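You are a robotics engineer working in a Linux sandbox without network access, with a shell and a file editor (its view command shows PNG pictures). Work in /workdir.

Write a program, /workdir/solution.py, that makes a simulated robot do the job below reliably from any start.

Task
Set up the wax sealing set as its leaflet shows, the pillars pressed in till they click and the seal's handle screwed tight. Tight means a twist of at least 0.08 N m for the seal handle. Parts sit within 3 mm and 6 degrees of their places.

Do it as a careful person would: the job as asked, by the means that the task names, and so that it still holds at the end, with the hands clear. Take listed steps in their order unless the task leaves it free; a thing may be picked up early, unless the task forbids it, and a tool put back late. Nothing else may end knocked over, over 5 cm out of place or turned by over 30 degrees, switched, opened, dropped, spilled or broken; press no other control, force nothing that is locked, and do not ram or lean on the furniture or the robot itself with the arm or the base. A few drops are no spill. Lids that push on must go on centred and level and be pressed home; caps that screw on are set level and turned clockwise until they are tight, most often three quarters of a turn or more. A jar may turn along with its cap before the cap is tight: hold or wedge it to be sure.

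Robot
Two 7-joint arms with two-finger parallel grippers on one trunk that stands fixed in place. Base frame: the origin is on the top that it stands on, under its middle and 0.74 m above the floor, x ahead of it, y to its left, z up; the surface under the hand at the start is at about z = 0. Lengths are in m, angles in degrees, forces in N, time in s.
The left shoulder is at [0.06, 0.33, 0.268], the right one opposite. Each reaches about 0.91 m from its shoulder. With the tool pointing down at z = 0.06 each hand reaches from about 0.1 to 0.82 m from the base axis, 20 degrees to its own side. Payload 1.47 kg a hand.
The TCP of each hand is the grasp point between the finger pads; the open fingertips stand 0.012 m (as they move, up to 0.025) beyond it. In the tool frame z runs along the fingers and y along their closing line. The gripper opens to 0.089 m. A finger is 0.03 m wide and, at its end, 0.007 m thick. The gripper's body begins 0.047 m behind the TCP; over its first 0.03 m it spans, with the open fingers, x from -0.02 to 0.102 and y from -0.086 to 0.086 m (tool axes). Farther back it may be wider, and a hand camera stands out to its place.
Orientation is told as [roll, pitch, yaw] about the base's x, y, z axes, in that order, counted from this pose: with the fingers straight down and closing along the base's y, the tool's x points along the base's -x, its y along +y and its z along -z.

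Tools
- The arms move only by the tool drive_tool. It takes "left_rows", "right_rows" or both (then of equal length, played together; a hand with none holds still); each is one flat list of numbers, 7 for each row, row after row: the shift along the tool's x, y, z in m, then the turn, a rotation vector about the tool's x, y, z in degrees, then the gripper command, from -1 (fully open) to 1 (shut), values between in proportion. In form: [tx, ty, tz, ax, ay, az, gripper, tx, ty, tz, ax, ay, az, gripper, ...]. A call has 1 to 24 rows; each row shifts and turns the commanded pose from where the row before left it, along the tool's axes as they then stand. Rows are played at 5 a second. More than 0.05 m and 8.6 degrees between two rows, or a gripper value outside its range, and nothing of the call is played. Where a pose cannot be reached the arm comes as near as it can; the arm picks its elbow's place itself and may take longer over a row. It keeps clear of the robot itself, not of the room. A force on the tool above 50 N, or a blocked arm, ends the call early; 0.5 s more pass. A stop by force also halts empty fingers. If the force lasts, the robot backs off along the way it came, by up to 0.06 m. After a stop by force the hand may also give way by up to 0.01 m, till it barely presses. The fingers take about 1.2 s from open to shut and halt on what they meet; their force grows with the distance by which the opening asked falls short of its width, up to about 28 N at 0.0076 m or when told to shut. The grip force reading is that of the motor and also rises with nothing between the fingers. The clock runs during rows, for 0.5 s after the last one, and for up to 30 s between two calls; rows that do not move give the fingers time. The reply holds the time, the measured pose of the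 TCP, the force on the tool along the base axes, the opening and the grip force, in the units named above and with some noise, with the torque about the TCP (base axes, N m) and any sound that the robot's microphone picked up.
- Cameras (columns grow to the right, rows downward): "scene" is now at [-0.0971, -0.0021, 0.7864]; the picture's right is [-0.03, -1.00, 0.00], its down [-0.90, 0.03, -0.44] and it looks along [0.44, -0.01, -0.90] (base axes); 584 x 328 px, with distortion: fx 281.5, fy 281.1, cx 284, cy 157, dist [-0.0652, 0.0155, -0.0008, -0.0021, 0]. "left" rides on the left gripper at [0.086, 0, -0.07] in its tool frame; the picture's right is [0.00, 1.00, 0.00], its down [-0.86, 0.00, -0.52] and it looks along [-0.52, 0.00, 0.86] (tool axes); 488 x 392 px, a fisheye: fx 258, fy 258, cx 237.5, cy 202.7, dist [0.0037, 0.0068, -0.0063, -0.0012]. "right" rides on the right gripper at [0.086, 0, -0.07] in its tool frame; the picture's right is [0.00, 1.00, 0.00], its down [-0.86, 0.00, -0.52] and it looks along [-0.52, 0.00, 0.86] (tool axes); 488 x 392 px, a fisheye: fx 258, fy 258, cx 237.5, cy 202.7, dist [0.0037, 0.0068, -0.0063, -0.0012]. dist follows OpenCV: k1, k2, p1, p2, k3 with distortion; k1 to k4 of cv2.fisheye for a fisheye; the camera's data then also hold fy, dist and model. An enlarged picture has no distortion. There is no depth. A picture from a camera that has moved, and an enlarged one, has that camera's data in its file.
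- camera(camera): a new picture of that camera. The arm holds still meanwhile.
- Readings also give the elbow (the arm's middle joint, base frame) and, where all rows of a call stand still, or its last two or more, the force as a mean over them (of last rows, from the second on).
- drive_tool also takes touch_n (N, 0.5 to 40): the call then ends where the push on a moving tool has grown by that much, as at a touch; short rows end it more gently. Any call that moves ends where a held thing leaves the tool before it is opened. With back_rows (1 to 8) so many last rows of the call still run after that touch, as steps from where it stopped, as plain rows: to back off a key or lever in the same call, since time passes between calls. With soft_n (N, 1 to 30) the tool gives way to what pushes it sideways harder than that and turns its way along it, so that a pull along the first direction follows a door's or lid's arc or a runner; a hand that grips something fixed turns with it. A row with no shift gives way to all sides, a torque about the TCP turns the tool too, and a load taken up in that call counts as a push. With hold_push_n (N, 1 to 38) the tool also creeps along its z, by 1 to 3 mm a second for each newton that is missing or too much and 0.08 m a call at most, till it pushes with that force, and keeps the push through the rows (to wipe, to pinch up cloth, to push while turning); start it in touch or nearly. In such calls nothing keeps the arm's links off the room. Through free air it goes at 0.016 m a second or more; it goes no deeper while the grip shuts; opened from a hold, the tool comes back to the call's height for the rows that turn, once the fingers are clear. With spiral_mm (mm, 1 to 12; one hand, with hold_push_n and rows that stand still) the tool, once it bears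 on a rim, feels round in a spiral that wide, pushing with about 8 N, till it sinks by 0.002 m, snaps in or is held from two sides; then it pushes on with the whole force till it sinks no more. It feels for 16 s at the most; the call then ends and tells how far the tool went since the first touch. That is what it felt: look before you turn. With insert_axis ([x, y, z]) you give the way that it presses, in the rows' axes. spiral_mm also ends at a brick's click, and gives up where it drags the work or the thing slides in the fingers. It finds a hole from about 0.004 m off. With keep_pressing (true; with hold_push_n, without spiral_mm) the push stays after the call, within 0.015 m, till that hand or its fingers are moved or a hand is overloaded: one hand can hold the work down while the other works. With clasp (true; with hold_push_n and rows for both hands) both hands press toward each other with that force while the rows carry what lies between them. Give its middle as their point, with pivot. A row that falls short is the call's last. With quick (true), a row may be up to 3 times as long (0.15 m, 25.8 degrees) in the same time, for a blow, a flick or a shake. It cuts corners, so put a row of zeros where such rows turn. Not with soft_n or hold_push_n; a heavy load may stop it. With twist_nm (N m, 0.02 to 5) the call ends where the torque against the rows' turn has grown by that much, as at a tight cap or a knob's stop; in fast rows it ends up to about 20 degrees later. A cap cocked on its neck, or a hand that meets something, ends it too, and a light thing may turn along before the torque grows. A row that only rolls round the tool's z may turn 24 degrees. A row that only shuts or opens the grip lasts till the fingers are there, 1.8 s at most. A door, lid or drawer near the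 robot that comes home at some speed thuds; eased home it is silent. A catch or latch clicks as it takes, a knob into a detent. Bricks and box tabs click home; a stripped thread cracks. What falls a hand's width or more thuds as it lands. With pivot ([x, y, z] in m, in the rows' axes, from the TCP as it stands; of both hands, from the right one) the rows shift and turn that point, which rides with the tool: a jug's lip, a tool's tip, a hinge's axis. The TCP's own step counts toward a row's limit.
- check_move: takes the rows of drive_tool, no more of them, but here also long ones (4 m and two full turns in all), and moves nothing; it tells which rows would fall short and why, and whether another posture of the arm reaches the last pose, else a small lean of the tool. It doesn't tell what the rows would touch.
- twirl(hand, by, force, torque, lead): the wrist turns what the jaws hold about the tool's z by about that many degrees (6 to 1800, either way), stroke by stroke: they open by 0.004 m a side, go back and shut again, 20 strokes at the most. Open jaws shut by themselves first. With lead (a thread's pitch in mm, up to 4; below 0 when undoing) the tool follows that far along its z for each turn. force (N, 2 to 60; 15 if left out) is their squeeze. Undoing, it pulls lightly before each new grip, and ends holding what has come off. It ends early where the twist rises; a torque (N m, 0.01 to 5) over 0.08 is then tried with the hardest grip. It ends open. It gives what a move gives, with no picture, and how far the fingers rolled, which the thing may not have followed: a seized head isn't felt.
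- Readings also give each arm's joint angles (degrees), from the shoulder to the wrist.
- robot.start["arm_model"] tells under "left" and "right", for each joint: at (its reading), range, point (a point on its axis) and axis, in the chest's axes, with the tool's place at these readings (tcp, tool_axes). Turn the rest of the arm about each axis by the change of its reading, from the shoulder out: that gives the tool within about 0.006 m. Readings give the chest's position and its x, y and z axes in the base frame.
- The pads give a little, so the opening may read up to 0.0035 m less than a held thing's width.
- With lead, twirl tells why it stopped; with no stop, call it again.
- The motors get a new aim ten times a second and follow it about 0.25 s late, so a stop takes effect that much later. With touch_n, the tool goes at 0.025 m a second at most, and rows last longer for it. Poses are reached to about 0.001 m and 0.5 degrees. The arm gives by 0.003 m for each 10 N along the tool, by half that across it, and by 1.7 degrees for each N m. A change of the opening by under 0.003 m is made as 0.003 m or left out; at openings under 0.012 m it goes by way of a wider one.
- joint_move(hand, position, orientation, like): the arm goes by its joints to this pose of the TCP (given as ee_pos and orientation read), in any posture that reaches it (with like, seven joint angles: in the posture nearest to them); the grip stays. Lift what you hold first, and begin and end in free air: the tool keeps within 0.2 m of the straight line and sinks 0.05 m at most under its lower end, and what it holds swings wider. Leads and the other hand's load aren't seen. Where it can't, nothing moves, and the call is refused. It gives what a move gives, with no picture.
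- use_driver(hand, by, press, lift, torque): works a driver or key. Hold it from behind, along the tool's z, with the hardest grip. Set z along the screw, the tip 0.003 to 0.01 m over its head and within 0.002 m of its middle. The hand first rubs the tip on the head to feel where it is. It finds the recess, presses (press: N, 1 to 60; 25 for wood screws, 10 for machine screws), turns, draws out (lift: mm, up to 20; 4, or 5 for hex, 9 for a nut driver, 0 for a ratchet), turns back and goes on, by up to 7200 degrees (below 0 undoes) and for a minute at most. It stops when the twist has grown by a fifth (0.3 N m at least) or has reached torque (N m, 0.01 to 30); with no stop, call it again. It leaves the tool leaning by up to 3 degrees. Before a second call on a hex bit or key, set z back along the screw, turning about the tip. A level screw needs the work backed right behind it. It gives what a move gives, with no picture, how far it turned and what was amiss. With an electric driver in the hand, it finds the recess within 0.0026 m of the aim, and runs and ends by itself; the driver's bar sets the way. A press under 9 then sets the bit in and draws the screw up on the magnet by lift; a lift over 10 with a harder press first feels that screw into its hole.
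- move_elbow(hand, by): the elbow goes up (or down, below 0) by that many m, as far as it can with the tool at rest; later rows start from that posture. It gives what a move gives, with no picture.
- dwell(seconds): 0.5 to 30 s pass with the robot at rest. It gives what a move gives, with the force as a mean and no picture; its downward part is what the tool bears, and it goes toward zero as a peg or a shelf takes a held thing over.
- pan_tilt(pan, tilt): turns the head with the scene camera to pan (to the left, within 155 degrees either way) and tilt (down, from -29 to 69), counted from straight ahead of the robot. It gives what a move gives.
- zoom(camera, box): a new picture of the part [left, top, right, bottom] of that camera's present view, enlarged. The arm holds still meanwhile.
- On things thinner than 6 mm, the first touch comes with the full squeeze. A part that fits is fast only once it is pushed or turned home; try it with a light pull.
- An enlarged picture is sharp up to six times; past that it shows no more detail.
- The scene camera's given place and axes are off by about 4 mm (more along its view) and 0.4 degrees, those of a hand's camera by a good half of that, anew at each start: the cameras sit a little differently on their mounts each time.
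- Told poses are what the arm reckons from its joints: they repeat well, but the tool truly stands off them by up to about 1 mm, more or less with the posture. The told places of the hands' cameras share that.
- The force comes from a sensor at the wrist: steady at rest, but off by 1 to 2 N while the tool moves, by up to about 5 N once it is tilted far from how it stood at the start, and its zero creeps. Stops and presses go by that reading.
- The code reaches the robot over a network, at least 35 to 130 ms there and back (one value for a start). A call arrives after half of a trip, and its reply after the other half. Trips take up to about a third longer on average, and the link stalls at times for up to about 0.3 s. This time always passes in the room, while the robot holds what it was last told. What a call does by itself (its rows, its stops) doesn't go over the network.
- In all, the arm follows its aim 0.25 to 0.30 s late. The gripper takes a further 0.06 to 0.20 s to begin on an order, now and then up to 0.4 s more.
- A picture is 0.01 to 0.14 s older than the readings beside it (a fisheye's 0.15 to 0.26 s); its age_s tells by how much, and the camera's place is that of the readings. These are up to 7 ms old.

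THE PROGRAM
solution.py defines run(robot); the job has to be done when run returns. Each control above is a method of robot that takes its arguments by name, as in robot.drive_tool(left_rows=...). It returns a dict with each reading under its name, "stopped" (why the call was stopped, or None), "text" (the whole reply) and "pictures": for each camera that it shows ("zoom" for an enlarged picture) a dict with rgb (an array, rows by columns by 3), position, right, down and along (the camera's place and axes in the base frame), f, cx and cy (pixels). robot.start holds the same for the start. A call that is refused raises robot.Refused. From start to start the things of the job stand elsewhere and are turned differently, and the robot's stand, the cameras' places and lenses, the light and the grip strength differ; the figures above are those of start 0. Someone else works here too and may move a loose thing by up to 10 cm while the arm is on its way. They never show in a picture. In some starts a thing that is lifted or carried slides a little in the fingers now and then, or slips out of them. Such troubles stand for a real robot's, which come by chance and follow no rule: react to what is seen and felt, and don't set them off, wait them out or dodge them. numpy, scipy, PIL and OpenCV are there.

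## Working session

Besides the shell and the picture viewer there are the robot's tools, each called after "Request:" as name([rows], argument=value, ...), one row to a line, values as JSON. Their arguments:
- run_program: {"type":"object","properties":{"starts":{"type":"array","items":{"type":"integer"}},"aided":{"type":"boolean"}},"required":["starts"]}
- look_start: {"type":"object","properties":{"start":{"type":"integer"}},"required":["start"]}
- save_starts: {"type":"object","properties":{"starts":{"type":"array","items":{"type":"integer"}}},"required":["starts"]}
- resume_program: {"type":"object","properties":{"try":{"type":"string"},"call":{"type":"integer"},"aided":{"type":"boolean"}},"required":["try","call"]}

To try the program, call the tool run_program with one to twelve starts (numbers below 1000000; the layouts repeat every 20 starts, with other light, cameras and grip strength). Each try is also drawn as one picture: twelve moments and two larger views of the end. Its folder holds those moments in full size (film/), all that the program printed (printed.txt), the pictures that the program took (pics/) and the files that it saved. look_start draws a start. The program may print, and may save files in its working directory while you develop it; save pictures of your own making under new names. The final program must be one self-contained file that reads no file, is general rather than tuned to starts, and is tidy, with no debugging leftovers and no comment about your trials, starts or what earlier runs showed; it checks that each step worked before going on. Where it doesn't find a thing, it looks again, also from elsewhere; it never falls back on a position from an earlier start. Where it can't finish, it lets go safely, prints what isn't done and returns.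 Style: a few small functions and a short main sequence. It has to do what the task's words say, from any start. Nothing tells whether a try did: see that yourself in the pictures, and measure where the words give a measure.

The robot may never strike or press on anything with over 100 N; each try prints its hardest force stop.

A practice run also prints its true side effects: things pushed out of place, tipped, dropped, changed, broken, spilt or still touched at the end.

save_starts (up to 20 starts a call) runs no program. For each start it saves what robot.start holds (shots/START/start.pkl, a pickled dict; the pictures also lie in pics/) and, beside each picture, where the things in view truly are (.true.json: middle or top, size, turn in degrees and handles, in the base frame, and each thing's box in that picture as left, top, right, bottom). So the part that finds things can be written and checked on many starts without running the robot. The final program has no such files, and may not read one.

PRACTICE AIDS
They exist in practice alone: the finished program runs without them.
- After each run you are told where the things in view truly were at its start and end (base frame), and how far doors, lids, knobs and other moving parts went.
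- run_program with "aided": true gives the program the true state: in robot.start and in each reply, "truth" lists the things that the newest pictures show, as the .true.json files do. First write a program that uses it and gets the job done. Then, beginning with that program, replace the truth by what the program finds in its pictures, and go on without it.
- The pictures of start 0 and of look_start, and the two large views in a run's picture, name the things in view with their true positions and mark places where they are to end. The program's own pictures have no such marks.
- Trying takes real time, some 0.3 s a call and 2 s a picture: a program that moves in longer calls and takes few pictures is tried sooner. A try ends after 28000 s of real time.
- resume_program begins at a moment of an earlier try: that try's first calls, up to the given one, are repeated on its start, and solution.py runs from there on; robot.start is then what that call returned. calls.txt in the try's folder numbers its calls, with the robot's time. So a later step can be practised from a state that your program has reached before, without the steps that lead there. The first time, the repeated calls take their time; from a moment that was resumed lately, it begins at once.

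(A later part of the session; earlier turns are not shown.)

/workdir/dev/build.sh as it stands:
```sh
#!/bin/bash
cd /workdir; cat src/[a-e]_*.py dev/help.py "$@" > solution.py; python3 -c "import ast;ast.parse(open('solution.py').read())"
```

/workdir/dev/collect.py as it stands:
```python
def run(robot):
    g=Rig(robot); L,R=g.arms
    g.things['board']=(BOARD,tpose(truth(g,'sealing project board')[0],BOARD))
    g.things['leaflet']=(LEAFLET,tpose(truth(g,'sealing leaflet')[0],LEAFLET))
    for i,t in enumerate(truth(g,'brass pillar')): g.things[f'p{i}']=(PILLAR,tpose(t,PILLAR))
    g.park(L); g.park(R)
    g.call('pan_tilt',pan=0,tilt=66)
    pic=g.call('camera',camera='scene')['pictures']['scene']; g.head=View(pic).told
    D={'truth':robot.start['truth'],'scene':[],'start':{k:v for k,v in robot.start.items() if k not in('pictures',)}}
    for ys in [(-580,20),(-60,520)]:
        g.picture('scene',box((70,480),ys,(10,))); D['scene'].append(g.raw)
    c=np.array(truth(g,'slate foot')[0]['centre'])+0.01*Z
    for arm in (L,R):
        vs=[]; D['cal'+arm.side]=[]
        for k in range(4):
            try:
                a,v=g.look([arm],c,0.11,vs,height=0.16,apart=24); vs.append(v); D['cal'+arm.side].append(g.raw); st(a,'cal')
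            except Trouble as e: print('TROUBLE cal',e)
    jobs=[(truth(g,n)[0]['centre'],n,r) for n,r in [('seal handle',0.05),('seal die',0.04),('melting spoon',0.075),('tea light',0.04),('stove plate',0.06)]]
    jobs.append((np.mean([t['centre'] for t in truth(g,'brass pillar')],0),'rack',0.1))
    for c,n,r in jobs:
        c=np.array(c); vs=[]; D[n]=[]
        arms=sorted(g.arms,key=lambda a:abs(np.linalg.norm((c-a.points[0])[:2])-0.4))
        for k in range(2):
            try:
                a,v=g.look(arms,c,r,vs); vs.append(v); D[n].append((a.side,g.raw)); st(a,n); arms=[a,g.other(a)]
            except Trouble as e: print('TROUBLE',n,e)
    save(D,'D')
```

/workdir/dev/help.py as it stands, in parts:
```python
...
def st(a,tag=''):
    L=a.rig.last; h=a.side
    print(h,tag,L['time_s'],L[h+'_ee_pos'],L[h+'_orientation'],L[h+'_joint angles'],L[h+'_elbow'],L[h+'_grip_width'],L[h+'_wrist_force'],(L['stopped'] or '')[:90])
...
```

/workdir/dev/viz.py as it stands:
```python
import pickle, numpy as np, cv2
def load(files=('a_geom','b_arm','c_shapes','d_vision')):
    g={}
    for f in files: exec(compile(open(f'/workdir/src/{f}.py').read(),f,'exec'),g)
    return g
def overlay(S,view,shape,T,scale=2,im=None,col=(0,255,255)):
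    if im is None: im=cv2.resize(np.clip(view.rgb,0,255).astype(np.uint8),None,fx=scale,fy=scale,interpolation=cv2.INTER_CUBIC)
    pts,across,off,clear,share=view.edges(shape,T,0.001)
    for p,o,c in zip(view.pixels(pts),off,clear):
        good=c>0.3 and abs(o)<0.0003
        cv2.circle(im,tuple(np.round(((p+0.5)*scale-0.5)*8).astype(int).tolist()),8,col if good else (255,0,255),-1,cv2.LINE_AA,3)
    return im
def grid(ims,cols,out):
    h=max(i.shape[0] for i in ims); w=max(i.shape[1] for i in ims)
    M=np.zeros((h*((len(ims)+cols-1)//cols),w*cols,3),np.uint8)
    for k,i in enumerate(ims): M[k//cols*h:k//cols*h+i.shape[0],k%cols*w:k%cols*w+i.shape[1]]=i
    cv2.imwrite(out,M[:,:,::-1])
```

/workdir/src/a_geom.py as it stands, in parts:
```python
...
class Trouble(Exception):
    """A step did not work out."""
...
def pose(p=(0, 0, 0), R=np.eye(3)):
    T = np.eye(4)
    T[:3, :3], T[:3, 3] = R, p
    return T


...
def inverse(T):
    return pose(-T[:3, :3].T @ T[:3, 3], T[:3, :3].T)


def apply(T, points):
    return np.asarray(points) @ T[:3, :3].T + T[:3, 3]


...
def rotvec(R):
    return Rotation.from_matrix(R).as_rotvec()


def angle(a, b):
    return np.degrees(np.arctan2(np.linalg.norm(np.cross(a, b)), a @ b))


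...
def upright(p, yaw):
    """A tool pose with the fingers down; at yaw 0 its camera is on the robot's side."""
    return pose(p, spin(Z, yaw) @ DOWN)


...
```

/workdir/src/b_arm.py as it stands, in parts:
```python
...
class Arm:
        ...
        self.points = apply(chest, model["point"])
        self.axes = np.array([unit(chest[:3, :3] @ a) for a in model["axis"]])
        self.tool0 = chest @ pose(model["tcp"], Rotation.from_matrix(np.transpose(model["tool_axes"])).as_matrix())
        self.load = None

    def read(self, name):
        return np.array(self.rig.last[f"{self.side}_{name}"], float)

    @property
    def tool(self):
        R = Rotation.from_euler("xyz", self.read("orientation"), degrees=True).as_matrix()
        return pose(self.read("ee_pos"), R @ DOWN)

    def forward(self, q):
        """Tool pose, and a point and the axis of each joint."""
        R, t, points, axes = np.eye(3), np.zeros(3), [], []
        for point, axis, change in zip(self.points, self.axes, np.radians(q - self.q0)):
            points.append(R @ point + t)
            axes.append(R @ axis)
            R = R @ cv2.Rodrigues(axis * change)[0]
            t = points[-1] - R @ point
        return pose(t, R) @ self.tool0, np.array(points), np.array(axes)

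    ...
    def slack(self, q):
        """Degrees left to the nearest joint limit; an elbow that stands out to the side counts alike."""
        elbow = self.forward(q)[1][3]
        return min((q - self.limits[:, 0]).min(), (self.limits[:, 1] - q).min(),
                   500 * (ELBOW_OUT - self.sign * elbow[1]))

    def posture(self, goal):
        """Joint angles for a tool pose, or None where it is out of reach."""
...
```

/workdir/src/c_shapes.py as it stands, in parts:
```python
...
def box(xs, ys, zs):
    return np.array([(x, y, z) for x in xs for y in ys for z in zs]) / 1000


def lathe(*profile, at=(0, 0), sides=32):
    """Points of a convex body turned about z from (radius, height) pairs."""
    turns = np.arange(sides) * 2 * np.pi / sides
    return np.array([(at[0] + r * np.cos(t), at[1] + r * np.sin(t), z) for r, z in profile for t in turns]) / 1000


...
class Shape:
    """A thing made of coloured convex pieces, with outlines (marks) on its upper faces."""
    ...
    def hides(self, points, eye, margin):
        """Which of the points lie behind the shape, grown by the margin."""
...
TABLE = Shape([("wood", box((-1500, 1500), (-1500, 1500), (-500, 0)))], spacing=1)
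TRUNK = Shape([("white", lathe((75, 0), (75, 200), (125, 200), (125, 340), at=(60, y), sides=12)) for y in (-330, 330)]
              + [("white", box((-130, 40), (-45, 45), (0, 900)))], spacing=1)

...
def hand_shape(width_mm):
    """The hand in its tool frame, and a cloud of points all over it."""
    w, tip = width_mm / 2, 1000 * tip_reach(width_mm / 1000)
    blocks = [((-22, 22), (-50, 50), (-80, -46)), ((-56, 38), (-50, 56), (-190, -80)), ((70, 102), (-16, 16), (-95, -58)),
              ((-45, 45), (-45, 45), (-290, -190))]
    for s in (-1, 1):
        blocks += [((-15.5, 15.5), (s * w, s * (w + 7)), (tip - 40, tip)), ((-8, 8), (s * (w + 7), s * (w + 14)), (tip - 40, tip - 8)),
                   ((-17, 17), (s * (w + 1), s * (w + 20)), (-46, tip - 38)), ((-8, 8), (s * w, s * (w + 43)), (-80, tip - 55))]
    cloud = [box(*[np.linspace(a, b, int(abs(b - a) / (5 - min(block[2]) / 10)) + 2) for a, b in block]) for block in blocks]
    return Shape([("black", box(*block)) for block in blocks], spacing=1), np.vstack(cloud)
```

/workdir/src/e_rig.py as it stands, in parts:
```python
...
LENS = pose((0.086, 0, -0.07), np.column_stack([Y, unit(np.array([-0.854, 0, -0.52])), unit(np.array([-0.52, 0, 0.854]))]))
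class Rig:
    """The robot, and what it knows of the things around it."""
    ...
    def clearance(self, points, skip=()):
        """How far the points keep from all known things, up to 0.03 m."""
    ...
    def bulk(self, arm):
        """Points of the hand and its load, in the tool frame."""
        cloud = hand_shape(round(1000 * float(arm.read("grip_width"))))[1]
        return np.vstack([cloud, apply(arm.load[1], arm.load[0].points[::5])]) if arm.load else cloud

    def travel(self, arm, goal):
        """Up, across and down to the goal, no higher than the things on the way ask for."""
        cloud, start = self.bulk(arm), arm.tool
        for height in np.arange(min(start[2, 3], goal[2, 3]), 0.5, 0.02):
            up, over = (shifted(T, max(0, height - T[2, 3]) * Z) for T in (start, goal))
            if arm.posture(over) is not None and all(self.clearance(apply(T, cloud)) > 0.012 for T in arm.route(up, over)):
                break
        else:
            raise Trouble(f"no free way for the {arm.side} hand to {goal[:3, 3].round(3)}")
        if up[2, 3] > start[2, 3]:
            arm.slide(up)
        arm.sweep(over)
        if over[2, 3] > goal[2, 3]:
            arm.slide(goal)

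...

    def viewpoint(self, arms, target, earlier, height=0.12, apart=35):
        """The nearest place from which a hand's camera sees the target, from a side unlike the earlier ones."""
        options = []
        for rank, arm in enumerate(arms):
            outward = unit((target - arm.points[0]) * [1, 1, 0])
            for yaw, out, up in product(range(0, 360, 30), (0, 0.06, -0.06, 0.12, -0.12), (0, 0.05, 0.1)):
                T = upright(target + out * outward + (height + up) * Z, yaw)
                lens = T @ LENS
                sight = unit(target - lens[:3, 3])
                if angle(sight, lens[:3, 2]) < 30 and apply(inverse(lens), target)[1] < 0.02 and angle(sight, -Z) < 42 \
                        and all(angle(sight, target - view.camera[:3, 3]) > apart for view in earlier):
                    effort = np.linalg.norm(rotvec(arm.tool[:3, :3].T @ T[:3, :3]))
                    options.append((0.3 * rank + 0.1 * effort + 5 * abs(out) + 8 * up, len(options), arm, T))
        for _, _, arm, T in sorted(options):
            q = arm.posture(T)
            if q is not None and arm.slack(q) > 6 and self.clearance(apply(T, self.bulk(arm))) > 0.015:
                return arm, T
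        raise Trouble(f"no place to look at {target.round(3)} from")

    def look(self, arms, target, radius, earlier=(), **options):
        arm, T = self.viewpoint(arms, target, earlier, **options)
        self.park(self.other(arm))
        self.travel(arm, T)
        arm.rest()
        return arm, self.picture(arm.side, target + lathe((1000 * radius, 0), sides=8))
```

Request:
run_program(starts=[0])

```text
start 0: the program ran to its end; ended at 95 s after 534 calls; force stops 0; side effects: none; picture: runs/011_start0/film.png
truly, at the start (base frame, m): slate foot middle [0.27, 0.006, 0.018], turned -92.0 degrees; tea light middle [0.174, -0.065, 0.016], turned 78.0 degrees; stove plate middle [0.257, 0.241, 0.02], turned -92.0 degrees; melting spoon middle [0.394, -0.027, 0.015], turned 100.0 degrees; seal die middle [0.198, -0.214, 0.02], turned -129.0 degrees; brass pillar middle [0.357, 0.274, 0.046], turned -92.0 degrees; brass pillar middle [0.356, 0.229, 0.046], turned -92.0 degrees; brass pillar middle [0.355, 0.184, 0.046], turned -92.0 degrees; brass pillar middle [0.354, 0.139, 0.046], turned -92.0 degrees; seal handle middle [0.212, -0.288, 0.019], turned 165.0 degrees; sealing leaflet middle [0.558, 0.049, 0.133], turned -89.0 degrees; sealing project board middle [0.29, 0.006, 0.012], turned -92.0 degrees; painting cloth middle [0.311, 0.507, 0.02], its own corners [[0.293, 0.504, 0.001], [0.252, 0.426, 0.007], [0.356, 0.477, 0.001], [0.405, 0.613, 0.018]], 29% lying open
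truly, at the end (base frame, m): slate foot middle [0.27, 0.006, 0.018], turned -92.0 degrees; tea light middle [0.174, -0.065, 0.016], turned 78.0 degrees; stove plate middle [0.257, 0.241, 0.02], turned -92.0 degrees; melting spoon middle [0.394, -0.027, 0.015], turned 100.0 degrees; seal die middle [0.198, -0.214, 0.02], turned -129.0 degrees; brass pillar middle [0.357, 0.274, 0.046], turned -92.0 degrees; brass pillar middle [0.356, 0.229, 0.046], turned -92.0 degrees; brass pillar middle [0.355, 0.184, 0.046], turned -92.0 degrees; brass pillar middle [0.354, 0.139, 0.046], turned -92.0 degrees; seal handle middle [0.212, -0.288, 0.019], turned 165.0 degrees; sealing project board middle [0.29, 0.006, 0.012], turned -92.0 degrees; sealing leaflet middle [0.558, 0.049, 0.133], turned -89.0 degrees
right  68.1 [0.2997, -0.0125, 0.1714] [0.2, -44.8, 89.6] [11.1, -25.0, 30.2, 157.5, 82.8, 43.7, 67.9] [-0.0262, -0.32, 0.553] 0.014 [0.3, 0.1, -0.2] 
left  78.8 [0.3004, 0.1127, 0.2737] [0.2, 45.0, 90.2] [-2.7, -47.4, 13.8, 156.7, 58.0, 74.2, -102.1] [-0.121, 0.3092, 0.5041] 0.0452 [-0.6, -0.6, -0.7] 
0 1 every row is in reach
left  84.9 [0.3006, 0.1124, 0.2734] [0.3, -45.1, -90.3] [-26.9, -54.5, 29.3, 155.2, 67.5, 90.8, 70.1] [-0.1181, 0.211, 0.4748] 0.0452 [-0.3, -0.4, -1.1] 
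0 -1 every row is in reach
left  88.8 [0.2997, 0.1135, 0.2733] [-44.8, 0.2, -0.1] [-37.7, -59.9, 34.7, 154.4, 70.9, 100.1, 157.4] [-0.1051, 0.165, 0.452] 0.0452 [-0.5, -0.8, -0.8] 
90 1 every row is in reach
left  94.8 [0.2999, 0.1133, 0.2734] [45.1, -0.1, 180.0] [-15.2, -50.3, 22.1, 156.0, 62.9, 82.2, -16.3] [-0.1219, 0.2601, 0.493] 0.0452 [-0.3, -0.6, -0.8] 
90 -1 every row is in reach
```

```bash
cd /workdir; cat > dev/t3.py <<'E'
import sys,re,collections; sys.path.insert(0,'/workdir/dev')
from viz import *
S=load(('a_geom','b_arm','c_shapes','d_vision','e_rig')); globals().update(S)
np.set_printoptions(precision=3,suppress=True,linewidth=200)
class Rb: start=pickle.load(open('shots/0/start.pkl','rb'))
g=Rig(Rb); L,R=g.arms
log=pickle.load(open('runs/011_start0/log.pkl','rb'))
def seg(p,a,b):
    t=np.clip((p-a)@(b-a)/((b-a)@(b-a)),0,1); return np.linalg.norm(p-a-np.outer(t,b-a),axis=1)
for side in('left','right'):
    C=collections.Counter(); rows=[]
    for s,T,q,txt,n,qo in log:
        if s!=side: continue
        m=re.search(r'row (\d+): ([^;]*);',txt); why=m.group(2) if m else txt[:40]; C[why]+=1
        a=L if side=='left' else R
        P=a.forward(q)[1]
        ax=[apply(T,[0,0,-d]) for d in (0.0,0.05,0.1,0.15,0.2,0.25)]+[P[4]]
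        d=seg(np.array(ax),np.array([0.06,-0.33,0]),np.array([0.06,-0.33,0.3]))
        sh=re.search(r'short by ([\d.]+) m',txt)
        rows.append((d[3:].min(),why[:30],d,float(sh.group(1)) if sh else 0, seg(apply(T,[[0.086,0,-0.075]]),np.array([0.06,-0.33,0]),np.array([0.06,-0.33,0.3]))[0],a.slack(q)))
    print(side,C); rows.sort(key=lambda r:r[0])
    ok=[r for r in rows if r[1].startswith('every')]; bad=[r for r in rows if not r[1].startswith('every')]
    for r in ok[:7]: print('ok ',r[2],round(r[4],3))
    for r in bad[-9:]: print('bad',r[2],round(r[4],3),r[3],r[1],round(r[5]))
    print('ok min',np.min([r[2] for r in ok],0),min(r[4] for r in ok))
E
python3 dev/t3.py
```

```text
left Counter({'every row is in reach': 164, 'the arm would meet the other arm': 47, "the arm would meet the robot's body": 39})
ok  [0.126 0.127 0.127 0.128 0.129 0.133 0.132] 0.206
ok  [0.101 0.11  0.122 0.136 0.151 0.167 0.204] 0.199
ok  [0.127 0.131 0.135 0.139 0.149 0.173 0.182] 0.209
ok  [0.125 0.131 0.137 0.142 0.153 0.177 0.204] 0.211
ok  [0.113 0.124 0.135 0.146 0.158 0.169 0.157] 0.205
ok  [0.148 0.148 0.148 0.149 0.149 0.149 0.179] 0.225
ok  [0.133 0.138 0.144 0.15  0.156 0.163 0.22 ] 0.223
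bad [0.151 0.161 0.172 0.184 0.199 0.223 0.287] 0.239 0.021 the arm would meet the other a 32
bad [0.119 0.138 0.161 0.186 0.213 0.242 0.208] 0.178 0.016 the arm would meet the robot's 71
bad [0.101 0.128 0.158 0.188 0.218 0.249 0.232] 0.127 0.031 the arm would meet the robot's 57
bad [0.131 0.149 0.169 0.192 0.217 0.246 0.273] 0.237 0.034 the arm would meet the other a 57
bad [0.131 0.151 0.173 0.196 0.22  0.25  0.28 ] 0.088 0.023 the arm would meet the other a 55
bad [0.119 0.146 0.173 0.2   0.227 0.255 0.228] 0.212 0.019 the arm would meet the robot's 64
bad [0.136 0.159 0.184 0.208 0.233 0.263 0.307] 0.177 0.068 the arm would meet the other a 45
bad [0.2   0.204 0.213 0.226 0.243 0.262 0.278] 0.21 0.044 the arm would meet the robot's 29
bad [0.159 0.184 0.209 0.234 0.259 0.289 0.318] 0.221 0.018 the arm would meet the other a 44
ok min [0.101 0.11  0.122 0.128 0.129 0.133 0.132] 0.07921709562583044
right Counter({'every row is in reach': 223, "the arm would meet the robot's body": 27})
ok  [0.155 0.156 0.157 0.159 0.165 0.185 0.123] 0.107
ok  [0.143 0.148 0.153 0.157 0.166 0.189 0.132] 0.171
ok  [0.142 0.147 0.153 0.159 0.169 0.192 0.133] 0.207
ok  [0.194 0.195 0.198 0.201 0.205 0.211 0.138] 0.18
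ok  [0.09  0.105 0.122 0.141 0.161 0.191 0.148] 0.187
ok  [0.172 0.172 0.173 0.174 0.179 0.197 0.142] 0.227
ok  [0.177 0.182 0.188 0.194 0.2   0.208 0.143] 0.228
bad [0.136 0.155 0.175 0.195 0.215 0.236 0.166] 0.193 0.004 the arm would meet the robot's 7
bad [0.105 0.131 0.157 0.183 0.209 0.235 0.169] 0.178 0.032 the arm would meet the robot's 7
bad [0.112 0.136 0.161 0.186 0.211 0.237 0.171] 0.203 0.025 the arm would meet the robot's 7
bad [0.109 0.133 0.158 0.184 0.21  0.237 0.172] 0.199 0.022 the arm would meet the robot's 7
bad [0.11  0.137 0.164 0.191 0.218 0.245 0.18 ] 0.171 0.035 the arm would meet the robot's 9
bad [0.131 0.15  0.172 0.196 0.221 0.246 0.183] 0.121 0.024 the arm would meet the robot's 10
bad [0.106 0.137 0.168 0.2   0.232 0.264 0.204] 0.202 0.006 the arm would meet the robot's 15
bad [0.116 0.145 0.175 0.205 0.236 0.267 0.206] 0.206 0.01 the arm would meet the robot's 14
bad [0.173 0.194 0.216 0.24  0.265 0.29  0.225] 0.13 0.016 the arm would meet the robot's 2
ok min [0.09  0.105 0.122 0.141 0.161 0.185 0.123] 0.08072402839654758
```

```bash
cd /workdir; python3 - <<'E'
s=open('/workdir/src/e_rig.py').read()
a=s.index('    def viewpoint('); b=s.index('    def look(')
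s=s[:a]+'''    def viewpoint(self, arms, target, radius, earlier, height=0.12, apart=30):
        """A handy place from which a hand's camera sees the target, from a side unlike the earlier ones."""
        options, steps = [], (0, -0.06, 0.06, -0.12, 0.12, 0.18)
        for (rank, arm), yaw in product(enumerate(arms), range(0, 360, 30)):
            R = upright(target, yaw)[:3, :3]
            effort = 0.4 * rank + 0.1 * np.linalg.norm(rotvec(arm.tool[:3, :3].T @ R))
            options += [(effort + 4 * np.hypot(x, y) + 6 * z, pose(target + (x, y, height + z), R), arm)
                        for x, y, z in product(steps, steps[:-1], (0, 0.05, 0.1))]
        for _, T, arm in sorted(options, key=lambda option: option[0]):
            lens = T @ LENS
            sight = target - lens[:3, 3]
            if (T[0, 3] < 0.2 or min(np.hypot(*(T[:3, 3] - a.points[0])[:2]) for a in self.arms) < 0.23
                    or angle(sight, lens[:3, 2]) > 30 or angle(sight, -Z) > 42
                    or any(angle(sight, target - view.camera[:3, 3]) < apart for view in earlier)):
                continue
            rim = apply(inverse(T), target + lathe((700 * radius, 0), (0, 0), sides=8))
            if not arm.shape.hides(rim, LENS[:3, 3], -0.001).any() and self.fits(arm, T, self.bulk(arm), 0.015):
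                return arm, T
        raise Trouble(f"no place to look at {target.round(3)} from")

'''+s[b:]
s=s.replace("self.viewpoint(arms, target, earlier, **options)","self.viewpoint(arms, target, radius, earlier, **options)")
s=s.replace('''    def travel(''','''    def fits(self, arm, T, cloud, margin, skip=()):
        """Whether the hand has room at this pose and the arm reaches it with ease."""
        if self.clearance(apply(T, cloud), skip) < margin:
            return False
        q = arm.posture(T)
        return q is not None and arm.slack(q) > 4 and abs(q[6]) < 160

    def travel(''')
s=s.replace('''        cloud = hand_shape(round(1000 * float(arm.read("grip_width"))))[1]
''','''        cloud = arm.shape.cloud
''')
open('/workdir/src/e_rig.py','w').write(s)
s=open('/workdir/src/c_shapes.py').read()
s=s.replace('''    cloud = [box(''','''    shape = Shape([("black", box(*block)) for block in blocks], spacing=1)
    cloud = [box(''').replace('''    return Shape([("black", box(*block)) for block in blocks], spacing=1), np.vstack(cloud)''','''    shape.cloud = np.vstack(cloud)
    return shape''')
s=s.replace("lathe((75, 0), (75, 200), (125, 200), (125, 340), at=(60, y), sides=12)","lathe((70, 0), (70, 340), at=(60, y), sides=12)").replace("box((-130, 40), (-45, 45), (0, 900))","box((-130, 20), (-45, 45), (0, 900))")
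open('/workdir/src/c_shapes.py','w').write(s)
s=open('/workdir/src/b_arm.py').read()
s=s.replace('''    def forward(''','''    @property
    def shape(self):
        return hand_shape(round(1000 * float(self.read("grip_width"))))

    def forward(''')
open('/workdir/src/b_arm.py','w').write(s)
s=open('dev/collect.py').read()
s=s.replace("g.raw); st(a,'cal')","g.raw)").replace("g.raw)); st(a,n);","g.raw));").replace("range(4)","range(3)").replace("height=0.16,apart=24","height=0.16,apart=28")
open('dev/collect.py','w').write(s)
E
dev/build.sh dev/collect.py
```

```text
(no output)
```

Request:
run_program(starts=[1,2,7,8,9,12,15,17], aided=true)

```text
start 1: the program ran to its end; ended at 14 s after 8 calls; force stops 0; side effects: none; picture: runs/012_start1/film.png
truly, at the start (base frame, m): slate foot middle [0.312, -0.04, 0.018], turned 83.0 degrees; tea light middle [0.207, -0.002, 0.016], turned -116.0 degrees; stove plate middle [0.206, 0.187, 0.02], turned -89.0 degrees; melting spoon middle [0.312, -0.246, 0.023], turned -89.0 degrees; seal die middle [0.164, -0.288, 0.02], turned -121.0 degrees; brass pillar middle [0.305, 0.224, 0.046], turned -89.0 degrees; brass pillar middle [0.306, 0.179, 0.046], turned -89.0 degrees; brass pillar middle [0.306, 0.134, 0.046], turned -89.0 degrees; brass pillar middle [0.307, 0.089, 0.046], turned -89.0 degrees; seal handle middle [0.271, -0.364, 0.015], turned -32.0 degrees; sealing leaflet middle [0.513, 0.015, 0.133], turned -88.0 degrees; sealing project board middle [0.249, -0.047, 0.012], turned -89.0 degrees; painting cloth middle [0.261, 0.457, 0.02], its own corners [[0.243, 0.454, 0.001], [0.202, 0.376, 0.007], [0.306, 0.427, 0.001], [0.356, 0.563, 0.018]], 29% lying open
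truly, at the end (base frame, m): slate foot middle [0.312, -0.04, 0.018], turned 83.0 degrees; tea light middle [0.207, -0.002, 0.016], turned -116.0 degrees; stove plate middle [0.206, 0.187, 0.02], turned -89.0 degrees; melting spoon middle [0.312, -0.246, 0.023], turned -89.0 degrees; seal die middle [0.164, -0.288, 0.02], turned -121.0 degrees; brass pillar middle [0.305, 0.224, 0.046], turned -89.0 degrees; brass pillar middle [0.306, 0.179, 0.046], turned -89.0 degrees; brass pillar middle [0.306, 0.134, 0.046], turned -89.0 degrees; brass pillar middle [0.307, 0.089, 0.046], turned -89.0 degrees; seal handle middle [0.271, -0.364, 0.015], turned -32.0 degrees; painting cloth middle [0.261, 0.457, 0.02], its own corners [[0.243, 0.454, 0.001], [0.202, 0.376, 0.007], [0.306, 0.427, 0.001], [0.356, 0.563, 0.018]], 29% lying open
TROUBLE cal no place to look at [ 0.312 -0.04   0.028] from
TROUBLE cal no place to look at [ 0.312 -0.04   0.028] from
TROUBLE cal no place to look at [ 0.312 -0.04   0.028] from
TROUBLE cal no place to look at [ 0.312 -0.04   0.028] from
TROUBLE cal no place to look at [ 0.312 -0.04   0.028] from
TROUBLE cal no place to look at [ 0.312 -0.04   0.028] from
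TROUBLE seal handle no place to look at [ 0.271 -0.364  0.015] from
TROUBLE seal handle no place to look at [ 0.271 -0.364  0.015] from
TROUBLE seal die no place to look at [ 0.164 -0.288  0.02 ] from
TROUBLE seal die no place to look at [ 0.164 -0.288  0.02 ] from
TROUBLE melting spoon no place to look at [ 0.312 -0.246  0.023] from
TROUBLE melting spoon no place to look at [ 0.312 -0.246  0.023] from
TROUBLE tea light no place to look at [ 0.207 -0.002  0.016] from
TROUBLE tea light no place to look at [ 0.207 -0.002  0.016] from
TROUBLE stove plate no place to look at [0.206 0.187 0.02 ] from
TROUBLE stove plate no place to look at [0.206 0.187 0.02 ] from
TROUBLE rack no place to look at [0.306 0.156 0.046] from
TROUBLE rack no place to look at [0.306 0.156 0.046] from

start 2: the program ran to its end; ended at 14 s after 7 calls; force stops 0; side effects: none; picture: runs/012_start2/film.png
truly, at the start (base frame, m): slate foot middle [0.303, 0.017, 0.018], turned 141.0 degrees; tea light middle [0.162, -0.035, 0.013], turned -47.0 degrees; stove plate middle [0.254, 0.26, 0.02], turned -90.0 degrees; melting spoon middle [0.338, -0.187, 0.015], turned -46.0 degrees; seal die middle [0.312, -0.301, 0.015], turned -153.0 degrees; brass pillar middle [0.354, 0.296, 0.046], turned -90.0 degrees; brass pillar middle [0.354, 0.251, 0.046], turned -90.0 degrees; brass pillar middle [0.354, 0.206, 0.046], turned -90.0 degrees; brass pillar middle [0.354, 0.161, 0.046], turned -90.0 degrees; seal handle middle [0.219, -0.201, 0.019], turned -29.0 degrees; sealing leaflet middle [0.534, 0.008, 0.133], turned -92.0 degrees; sealing project board middle [0.294, 0.026, 0.012], turned -90.0 degrees; painting cloth middle [0.311, 0.507, 0.02], its own corners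 [[0.293, 0.504, 0.001], [0.252, 0.426, 0.007], [0.356, 0.477, 0.001], [0.406, 0.613, 0.018]], 29% lying open
truly, at the end (base frame, m): slate foot middle [0.303, 0.017, 0.018], turned 141.0 degrees; tea light middle [0.162, -0.035, 0.013], turned -47.0 degrees; stove plate middle [0.254, 0.26, 0.02], turned -90.0 degrees; melting spoon middle [0.338, -0.187, 0.015], turned -46.0 degrees; seal die middle [0.312, -0.301, 0.015], turned -153.0 degrees; brass pillar middle [0.354, 0.296, 0.046], turned -90.0 degrees; brass pillar middle [0.354, 0.251, 0.046], turned -90.0 degrees; brass pillar middle [0.354, 0.206, 0.046], turned -90.0 degrees; brass pillar middle [0.354, 0.161, 0.046], turned -90.0 degrees; seal handle middle [0.219, -0.201, 0.019], turned -29.0 degrees; painting cloth middle [0.311, 0.507, 0.02], its own corners [[0.293, 0.504, 0.001], [0.252, 0.426, 0.007], [0.356, 0.477, 0.001], [0.406, 0.613, 0.018]], 29% lying open
TROUBLE cal no place to look at [0.303 0.017 0.028] from
TROUBLE cal no place to look at [0.303 0.017 0.028] from
TROUBLE cal no place to look at [0.303 0.017 0.028] from
TROUBLE cal no place to look at [0.303 0.017 0.028] from
TROUBLE cal no place to look at [0.303 0.017 0.028] from
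TROUBLE cal no place to look at [0.303 0.017 0.028] from
TROUBLE seal handle no place to look at [ 0.219 -0.201  0.019] from
TROUBLE seal handle no place to look at [ 0.219 -0.201  0.019] from
TROUBLE seal die no place to look at [ 0.312 -0.301  0.015] from
TROUBLE seal die no place to look at [ 0.312 -0.301  0.015] from
TROUBLE melting spoon no place to look at [ 0.338 -0.187  0.015] from
TROUBLE melting spoon no place to look at [ 0.338 -0.187  0.015] from
TROUBLE tea light no place to look at [ 0.162 -0.035  0.013] from
TROUBLE tea light no place to look at [ 0.162 -0.035  0.013] from
TROUBLE stove plate no place to look at [0.254 0.26  0.02 ] from
TROUBLE stove plate no place to look at [0.254 0.26  0.02 ] from
TROUBLE rack no place to look at [0.354 0.228 0.046] from
TROUBLE rack no place to look at [0.354 0.228 0.046] from

start 7: the program ran to its end; ended at 16 s after 8 calls; force stops 0; side effects: none; picture: runs/012_start7/film.png
truly, at the start (base frame, m): slate foot middle [0.359, -0.031, 0.018], turned 76.0 degrees; tea light middle [0.35, 0.285, 0.014], turned -93.0 degrees; stove plate middle [0.25, 0.201, 0.02], turned -89.0 degrees; melting spoon middle [0.359, -0.231, 0.023], turned -89.0 degrees; seal die middle [0.205, -0.322, 0.02], turned -153.0 degrees; brass pillar middle [0.349, 0.239, 0.046], turned -89.0 degrees; brass pillar middle [0.35, 0.194, 0.046], turned -89.0 degrees; brass pillar middle [0.351, 0.149, 0.046], turned -89.0 degrees; brass pillar middle [0.352, 0.104, 0.046], turned -89.0 degrees; seal handle middle [0.317, -0.345, 0.017], turned -47.0 degrees; sealing leaflet middle [0.537, 0.021, 0.133], turned -91.0 degrees; sealing project board middle [0.295, -0.032, 0.012], turned -89.0 degrees; painting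 cloth middle [0.311, 0.457, 0.02], its own corners [[0.293, 0.454, 0.001], [0.252, 0.376, 0.007], [0.356, 0.427, 0.001], [0.405, 0.563, 0.018]], 29% lying open
truly, at the end (base frame, m): slate foot middle [0.359, -0.031, 0.018], turned 76.0 degrees; tea light middle [0.35, 0.285, 0.014], turned -93.0 degrees; stove plate middle [0.25, 0.201, 0.02], turned -89.0 degrees; melting spoon middle [0.359, -0.231, 0.023], turned -89.0 degrees; seal die middle [0.205, -0.322, 0.02], turned -153.0 degrees; brass pillar middle [0.349, 0.239, 0.046], turned -89.0 degrees; brass pillar middle [0.35, 0.194, 0.046], turned -89.0 degrees; brass pillar middle [0.351, 0.149, 0.046], turned -89.0 degrees; brass pillar middle [0.352, 0.104, 0.046], turned -89.0 degrees; seal handle middle [0.317, -0.345, 0.017], turned -47.0 degrees; painting cloth middle [0.311, 0.457, 0.02], its own corners [[0.293, 0.454, 0.001], [0.252, 0.376, 0.007], [0.356, 0.427, 0.001], [0.405, 0.563, 0.018]], 29% lying open
TROUBLE cal no place to look at [ 0.359 -0.031  0.028] from
TROUBLE cal no place to look at [ 0.359 -0.031  0.028] from
TROUBLE cal no place to look at [ 0.359 -0.031  0.028] from
TROUBLE cal no place to look at [ 0.359 -0.031  0.028] from
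TROUBLE cal no place to look at [ 0.359 -0.031  0.028] from
TROUBLE cal no place to look at [ 0.359 -0.031  0.028] from
TROUBLE seal handle no place to look at [ 0.317 -0.345  0.017] from
TROUBLE seal handle no place to look at [ 0.317 -0.345  0.017] from
TROUBLE seal die no place to look at [ 0.205 -0.322  0.02 ] from
TROUBLE seal die no place to look at [ 0.205 -0.322  0.02 ] from
TROUBLE melting spoon no place to look at [ 0.359 -0.231  0.023] from
TROUBLE melting spoon no place to look at [ 0.359 -0.231  0.023] from
TROUBLE tea light no place to look at [0.35  0.285 0.014] from
TROUBLE tea light no place to look at [0.35  0.285 0.014] from
TROUBLE stove plate no place to look at [0.25  0.201 0.02 ] from
TROUBLE stove plate no place to look at [0.25  0.201 0.02 ] from
TROUBLE rack no place to look at [0.35  0.172 0.046] from
TROUBLE rack no place to look at [0.35  0.172 0.046] from

start 8: the program ran to its end; ended at 12 s after 6 calls; force stops 0; side effects: none; picture: runs/012_start8/film.png
truly, at the start (base frame, m): slate foot middle [0.324, -0.024, 0.018], turned -90.0 degrees; tea light middle [0.312, 0.298, 0.013], turned -151.0 degrees; stove plate middle [0.304, 0.21, 0.02], turned -90.0 degrees; melting spoon middle [0.404, -0.224, 0.023], turned -90.0 degrees; seal die middle [0.211, -0.11, 0.016], turned -119.0 degrees; brass pillar middle [0.404, 0.246, 0.046], turned -90.0 degrees; brass pillar middle [0.404, 0.201, 0.046], turned -90.0 degrees; brass pillar middle [0.404, 0.156, 0.046], turned -90.0 degrees; brass pillar middle [0.404, 0.111, 0.046], turned -90.0 degrees; seal handle middle [0.289, -0.412, 0.011], turned -124.0 degrees; address label middle [0.337, 0.682, 0.075], turned -90.0 degrees; label feeder middle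 [0.375, 0.682, 0.038], turned -90.0 degrees; sealing leaflet middle [0.591, -0.049, 0.133], turned -90.0 degrees; teal tape gun middle [0.308, 0.821, 0.029], turned 2.0 degrees; sealing project board middle [0.344, -0.024, 0.012], turned -90.0 degrees; painting cloth middle [0.361, 0.457, 0.02], its own corners [[0.343, 0.454, 0.001], [0.302, 0.376, 0.007], [0.406, 0.427, 0.001], [0.456, 0.563, 0.018]], 29% lying open
truly, at the end (base frame, m): slate foot middle [0.324, -0.024, 0.018], turned -90.0 degrees; tea light middle [0.312, 0.298, 0.013], turned -151.0 degrees; stove plate middle [0.304, 0.21, 0.02], turned -90.0 degrees; melting spoon middle [0.404, -0.224, 0.023], turned -90.0 degrees; seal die middle [0.211, -0.11, 0.016], turned -119.0 degrees; brass pillar middle [0.404, 0.246, 0.046], turned -90.0 degrees; brass pillar middle [0.404, 0.201, 0.046], turned -90.0 degrees; brass pillar middle [0.404, 0.156, 0.046], turned -90.0 degrees; brass pillar middle [0.404, 0.111, 0.046], turned -90.0 degrees; seal handle middle [0.289, -0.412, 0.011], turned -124.0 degrees; painting cloth middle [0.361, 0.457, 0.02], its own corners [[0.343, 0.454, 0.001], [0.302, 0.376, 0.007], [0.406, 0.427, 0.001], [0.456, 0.563, 0.018]], 29% lying open
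TROUBLE cal no place to look at [ 0.324 -0.024  0.028] from
TROUBLE cal no place to look at [ 0.324 -0.024  0.028] from
TROUBLE cal no place to look at [ 0.324 -0.024  0.028] from
TROUBLE cal no place to look at [ 0.324 -0.024  0.028] from
TROUBLE cal no place to look at [ 0.324 -0.024  0.028] from
TROUBLE cal no place to look at [ 0.324 -0.024  0.028] from
TROUBLE seal handle no place to look at [ 0.289 -0.412  0.011] from
TROUBLE seal handle no place to look at [ 0.289 -0.412  0.011] from
TROUBLE seal die no place to look at [ 0.211 -0.11   0.016] from
TROUBLE seal die no place to look at [ 0.211 -0.11   0.016] from
TROUBLE melting spoon no place to look at [ 0.404 -0.224  0.023] from
TROUBLE melting spoon no place to look at [ 0.404 -0.224  0.023] from
TROUBLE tea light no place to look at [0.312 0.298 0.013] from
TROUBLE tea light no place to look at [0.312 0.298 0.013] from
TROUBLE stove plate no place to look at [0.304 0.21  0.02 ] from
TROUBLE stove plate no place to look at [0.304 0.21  0.02 ] from
TROUBLE rack no place to look at [0.404 0.178 0.046] from
TROUBLE rack no place to look at [0.404 0.178 0.046] from

start 9: the program ran to its end; ended at 14 s after 7 calls; force stops 0; side effects: none; picture: runs/012_start9/film.png
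truly, at the start (base frame, m): slate foot middle [0.297, -0.146, 0.018], turned 67.0 degrees; tea light middle [0.108, -0.172, 0.012], turned 127.0 degrees; stove plate middle [0.204, 0.11, 0.02], turned -90.0 degrees; melting spoon middle [0.372, -0.319, 0.009], turned -93.0 degrees; seal die middle [0.202, -0.318, 0.02], turned 99.0 degrees; brass pillar middle [0.304, 0.146, 0.046], turned -90.0 degrees; brass pillar middle [0.304, 0.101, 0.046], turned -90.0 degrees; brass pillar middle [0.304, 0.056, 0.046], turned -90.0 degrees; brass pillar middle [0.304, 0.011, 0.046], turned -90.0 degrees; seal handle middle [0.236, -0.476, 0.011], turned 141.0 degrees; sealing leaflet middle [0.519, -0.089, 0.133], turned -91.0 degrees; sealing project board middle [0.244, -0.124, 0.012], turned -90.0 degrees
truly, at the end (base frame, m): slate foot middle [0.297, -0.146, 0.018], turned 67.0 degrees; tea light middle [0.108, -0.172, 0.012], turned 127.0 degrees; stove plate middle [0.204, 0.11, 0.02], turned -90.0 degrees; melting spoon middle [0.372, -0.319, 0.009], turned -93.0 degrees; seal die middle [0.202, -0.318, 0.02], turned 99.0 degrees; brass pillar middle [0.304, 0.146, 0.046], turned -90.0 degrees; brass pillar middle [0.304, 0.101, 0.046], turned -90.0 degrees; brass pillar middle [0.304, 0.056, 0.046], turned -90.0 degrees; brass pillar middle [0.304, 0.011, 0.046], turned -90.0 degrees; seal handle middle [0.236, -0.476, 0.011], turned 141.0 degrees; painting cloth middle [0.261, 0.357, 0.02], its own corners [[0.243, 0.354, 0.001], [0.202, 0.276, 0.007], [0.306, 0.327, 0.001], [0.355, 0.463, 0.018]], 29% lying open; address label middle [0.237, 0.582, 0.075], turned -90.0 degrees; label feeder middle [0.275, 0.582, 0.038], turned -90.0 degrees; sealing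 leaflet middle [0.519, -0.089, 0.133], turned -91.0 degrees
TROUBLE cal no place to look at [ 0.297 -0.146  0.028] from
TROUBLE cal no place to look at [ 0.297 -0.146  0.028] from
TROUBLE cal no place to look at [ 0.297 -0.146  0.028] from
TROUBLE cal no place to look at [ 0.297 -0.146  0.028] from
TROUBLE cal no place to look at [ 0.297 -0.146  0.028] from
TROUBLE cal no place to look at [ 0.297 -0.146  0.028] from
TROUBLE seal handle no place to look at [ 0.236 -0.476  0.011] from
TROUBLE seal handle no place to look at [ 0.236 -0.476  0.011] from
TROUBLE seal die no place to look at [ 0.202 -0.318  0.02 ] from
TROUBLE seal die no place to look at [ 0.202 -0.318  0.02 ] from
TROUBLE melting spoon no place to look at [ 0.372 -0.319  0.009] from
TROUBLE melting spoon no place to look at [ 0.372 -0.319  0.009] from
TROUBLE tea light no place to look at [ 0.108 -0.172  0.012] from
TROUBLE tea light no place to look at [ 0.108 -0.172  0.012] from
TROUBLE stove plate no place to look at [0.204 0.11  0.02 ] from
TROUBLE stove plate no place to look at [0.204 0.11  0.02 ] from
TROUBLE rack no place to look at [0.304 0.078 0.046] from
TROUBLE rack no place to look at [0.304 0.078 0.046] from

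start 12: the program ran to its end; ended at 14 s after 7 calls; force stops 0; side effects: none; picture: runs/012_start12/film.png
truly, at the start (base frame, m): slate foot middle [0.252, -0.095, 0.018], turned -36.0 degrees; tea light middle [0.402, 0.226, 0.008], turned 85.0 degrees; stove plate middle [0.204, 0.16, 0.02], turned -90.0 degrees; melting spoon middle [0.304, -0.274, 0.023], turned -90.0 degrees; seal die middle [0.238, -0.395, 0.016], turned -161.0 degrees; brass pillar middle [0.304, 0.196, 0.046], turned -90.0 degrees; brass pillar middle [0.304, 0.151, 0.046], turned -90.0 degrees; brass pillar middle [0.304, 0.106, 0.046], turned -90.0 degrees; brass pillar middle [0.304, 0.061, 0.046], turned -90.0 degrees; seal handle middle [0.168, -0.253, 0.019], turned -117.0 degrees; sealing leaflet middle [0.498, -0.062, 0.133], turned -88.0 degrees; sealing project board middle [0.244, -0.074, 0.012], turned -90.0 degrees
truly, at the end (base frame, m): slate foot middle [0.252, -0.095, 0.018], turned -36.0 degrees; tea light middle [0.402, 0.226, 0.008], turned 85.0 degrees; stove plate middle [0.204, 0.16, 0.02], turned -90.0 degrees; melting spoon middle [0.304, -0.274, 0.023], turned -90.0 degrees; seal die middle [0.238, -0.395, 0.016], turned -161.0 degrees; brass pillar middle [0.304, 0.196, 0.046], turned -90.0 degrees; brass pillar middle [0.304, 0.151, 0.046], turned -90.0 degrees; brass pillar middle [0.304, 0.106, 0.046], turned -90.0 degrees; brass pillar middle [0.304, 0.061, 0.046], turned -90.0 degrees; seal handle middle [0.168, -0.253, 0.019], turned -117.0 degrees; painting cloth middle [0.261, 0.407, 0.02], its own corners [[0.243, 0.404, 0.001], [0.202, 0.326, 0.007], [0.306, 0.377, 0.001], [0.355, 0.513, 0.018]], 29% lying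 open
TROUBLE cal no place to look at [ 0.252 -0.095  0.028] from
TROUBLE cal no place to look at [ 0.252 -0.095  0.028] from
TROUBLE cal no place to look at [ 0.252 -0.095  0.028] from
TROUBLE cal no place to look at [ 0.252 -0.095  0.028] from
TROUBLE cal no place to look at [ 0.252 -0.095  0.028] from
TROUBLE cal no place to look at [ 0.252 -0.095  0.028] from
TROUBLE seal handle no place to look at [ 0.168 -0.253  0.019] from
TROUBLE seal handle no place to look at [ 0.168 -0.253  0.019] from
TROUBLE seal die no place to look at [ 0.238 -0.395  0.016] from
TROUBLE seal die no place to look at [ 0.238 -0.395  0.016] from
TROUBLE melting spoon no place to look at [ 0.304 -0.274  0.023] from
TROUBLE melting spoon no place to look at [ 0.304 -0.274  0.023] from
TROUBLE tea light no place to look at [0.402 0.226 0.008] from
TROUBLE tea light no place to look at [0.402 0.226 0.008] from
TROUBLE stove plate no place to look at [0.204 0.16  0.02 ] from
TROUBLE stove plate no place to look at [0.204 0.16  0.02 ] from
TROUBLE rack no place to look at [0.304 0.128 0.046] from
TROUBLE rack no place to look at [0.304 0.128 0.046] from

start 15: the program ran to its end; ended at 13 s after 7 calls; force stops 0; side effects: none; picture: runs/012_start15/film.png
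truly, at the start (base frame, m): slate foot middle [0.307, 0.032, 0.018], turned 101.0 degrees; tea light middle [0.177, 0.31, 0.016], turned -89.0 degrees; stove plate middle [0.254, 0.253, 0.02], turned -89.0 degrees; melting spoon middle [0.361, -0.111, 0.023], turned 15.0 degrees; seal die middle [0.284, -0.266, 0.02], turned 9.0 degrees; brass pillar middle [0.354, 0.291, 0.046], turned -89.0 degrees; brass pillar middle [0.355, 0.246, 0.046], turned -89.0 degrees; brass pillar middle [0.356, 0.201, 0.046], turned -89.0 degrees; brass pillar middle [0.357, 0.156, 0.046], turned -89.0 degrees; seal handle middle [0.38, -0.218, 0.019], turned 90.0 degrees; sealing leaflet middle [0.566, 0.01, 0.133], turned -89.0 degrees; painting cloth middle [0.311, 0.507, 0.02], its own corners [[0.293, 0.504, 0.001], [0.252, 0.426, 0.007], [0.356, 0.477, 0.001], [0.405, 0.613, 0.018]], 29% lying open; sealing project board middle [0.3, 0.02, 0.012], turned -89.0 degrees
truly, at the end (base frame, m): slate foot middle [0.307, 0.032, 0.018], turned 101.0 degrees; tea light middle [0.177, 0.31, 0.016], turned -89.0 degrees; stove plate middle [0.254, 0.253, 0.02], turned -89.0 degrees; melting spoon middle [0.361, -0.111, 0.023], turned 15.0 degrees; seal die middle [0.284, -0.266, 0.02], turned 9.0 degrees; brass pillar middle [0.354, 0.291, 0.046], turned -89.0 degrees; brass pillar middle [0.355, 0.246, 0.046], turned -89.0 degrees; brass pillar middle [0.356, 0.201, 0.046], turned -89.0 degrees; brass pillar middle [0.357, 0.156, 0.046], turned -89.0 degrees; seal handle middle [0.38, -0.218, 0.019], turned 90.0 degrees; painting cloth middle [0.311, 0.507, 0.02], its own corners [[0.293, 0.504, 0.001], [0.252, 0.426, 0.007], [0.356, 0.477, 0.001], [0.405, 0.613, 0.018]],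 29% lying open
TROUBLE cal no place to look at [0.307 0.032 0.028] from
TROUBLE cal no place to look at [0.307 0.032 0.028] from
TROUBLE cal no place to look at [0.307 0.032 0.028] from
TROUBLE cal no place to look at [0.307 0.032 0.028] from
TROUBLE cal no place to look at [0.307 0.032 0.028] from
TROUBLE cal no place to look at [0.307 0.032 0.028] from
TROUBLE seal handle no place to look at [ 0.38  -0.218  0.019] from
TROUBLE seal handle no place to look at [ 0.38  -0.218  0.019] from
TROUBLE seal die no place to look at [ 0.284 -0.266  0.02 ] from
TROUBLE seal die no place to look at [ 0.284 -0.266  0.02 ] from
TROUBLE melting spoon no place to look at [ 0.361 -0.111  0.023] from
TROUBLE melting spoon no place to look at [ 0.361 -0.111  0.023] from
TROUBLE tea light no place to look at [0.177 0.31  0.016] from
TROUBLE tea light no place to look at [0.177 0.31  0.016] from
TROUBLE stove plate no place to look at [0.254 0.253 0.02 ] from
TROUBLE stove plate no place to look at [0.254 0.253 0.02 ] from
TROUBLE rack no place to look at [0.356 0.224 0.046] from
TROUBLE rack no place to look at [0.356 0.224 0.046] from

start 17: the program ran to its end; ended at 15 s after 8 calls; force stops 0; side effects: none; picture: runs/012_start17/film.png
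truly, at the start (base frame, m): slate foot middle [0.324, -0.074, 0.018], turned -90.0 degrees; tea light middle [0.24, -0.142, 0.016], turned 31.0 degrees; stove plate middle [0.304, 0.16, 0.02], turned -90.0 degrees; melting spoon middle [0.436, -0.036, 0.015], turned -99.0 degrees; seal die middle [0.312, -0.372, 0.02], turned -37.0 degrees; brass pillar middle [0.404, 0.196, 0.046], turned -90.0 degrees; brass pillar middle [0.404, 0.151, 0.046], turned -90.0 degrees; brass pillar middle [0.404, 0.106, 0.046], turned -90.0 degrees; brass pillar middle [0.404, 0.061, 0.046], turned -90.0 degrees; seal handle middle [0.299, -0.195, 0.02], turned 64.0 degrees; sealing leaflet middle [0.592, 0.046, 0.133], turned -92.0 degrees; sealing project board middle [0.344, -0.074, 0.012], turned -90.0 degrees; painting cloth middle [0.361, 0.407, 0.02], its own corners [[0.343, 0.404, 0.001], [0.302, 0.326, 0.007], [0.406, 0.377, 0.001], [0.455, 0.513, 0.018]], 29% lying open
truly, at the end (base frame, m): slate foot middle [0.324, -0.074, 0.018], turned -90.0 degrees; tea light middle [0.24, -0.142, 0.016], turned 31.0 degrees; stove plate middle [0.304, 0.16, 0.02], turned -90.0 degrees; melting spoon middle [0.436, -0.036, 0.015], turned -99.0 degrees; seal die middle [0.312, -0.372, 0.02], turned -37.0 degrees; brass pillar middle [0.404, 0.196, 0.046], turned -90.0 degrees; brass pillar middle [0.404, 0.151, 0.046], turned -90.0 degrees; brass pillar middle [0.404, 0.106, 0.046], turned -90.0 degrees; brass pillar middle [0.404, 0.061, 0.046], turned -90.0 degrees; seal handle middle [0.299, -0.195, 0.02], turned 64.0 degrees; painting cloth middle [0.361, 0.407, 0.02], its own corners [[0.343, 0.404, 0.001], [0.302, 0.326, 0.007], [0.406, 0.377, 0.001], [0.455, 0.513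, 0.018]], 29% lying open; address label middle [0.337, 0.632, 0.075], turned -90.0 degrees; label feeder middle [0.375, 0.632, 0.038], turned -90.0 degrees
TROUBLE cal no place to look at [ 0.324 -0.074  0.028] from
TROUBLE cal no place to look at [ 0.324 -0.074  0.028] from
TROUBLE cal no place to look at [ 0.324 -0.074  0.028] from
TROUBLE cal no place to look at [ 0.324 -0.074  0.028] from
TROUBLE cal no place to look at [ 0.324 -0.074  0.028] from
TROUBLE cal no place to look at [ 0.324 -0.074  0.028] from
TROUBLE seal handle no place to look at [ 0.299 -0.195  0.02 ] from
TROUBLE seal handle no place to look at [ 0.299 -0.195  0.02 ] from
TROUBLE seal die no place to look at [ 0.312 -0.372  0.02 ] from
TROUBLE seal die no place to look at [ 0.312 -0.372  0.02 ] from
TROUBLE melting spoon no place to look at [ 0.436 -0.036  0.015] from
TROUBLE melting spoon no place to look at [ 0.436 -0.036  0.015] from
TROUBLE tea light no place to look at [ 0.24  -0.142  0.016] from
TROUBLE tea light no place to look at [ 0.24  -0.142  0.016] from
TROUBLE stove plate no place to look at [0.304 0.16  0.02 ] from
TROUBLE stove plate no place to look at [0.304 0.16  0.02 ] from
TROUBLE rack no place to look at [0.404 0.128 0.046] from
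TROUBLE rack no place to look at [0.404 0.128 0.046] from
```

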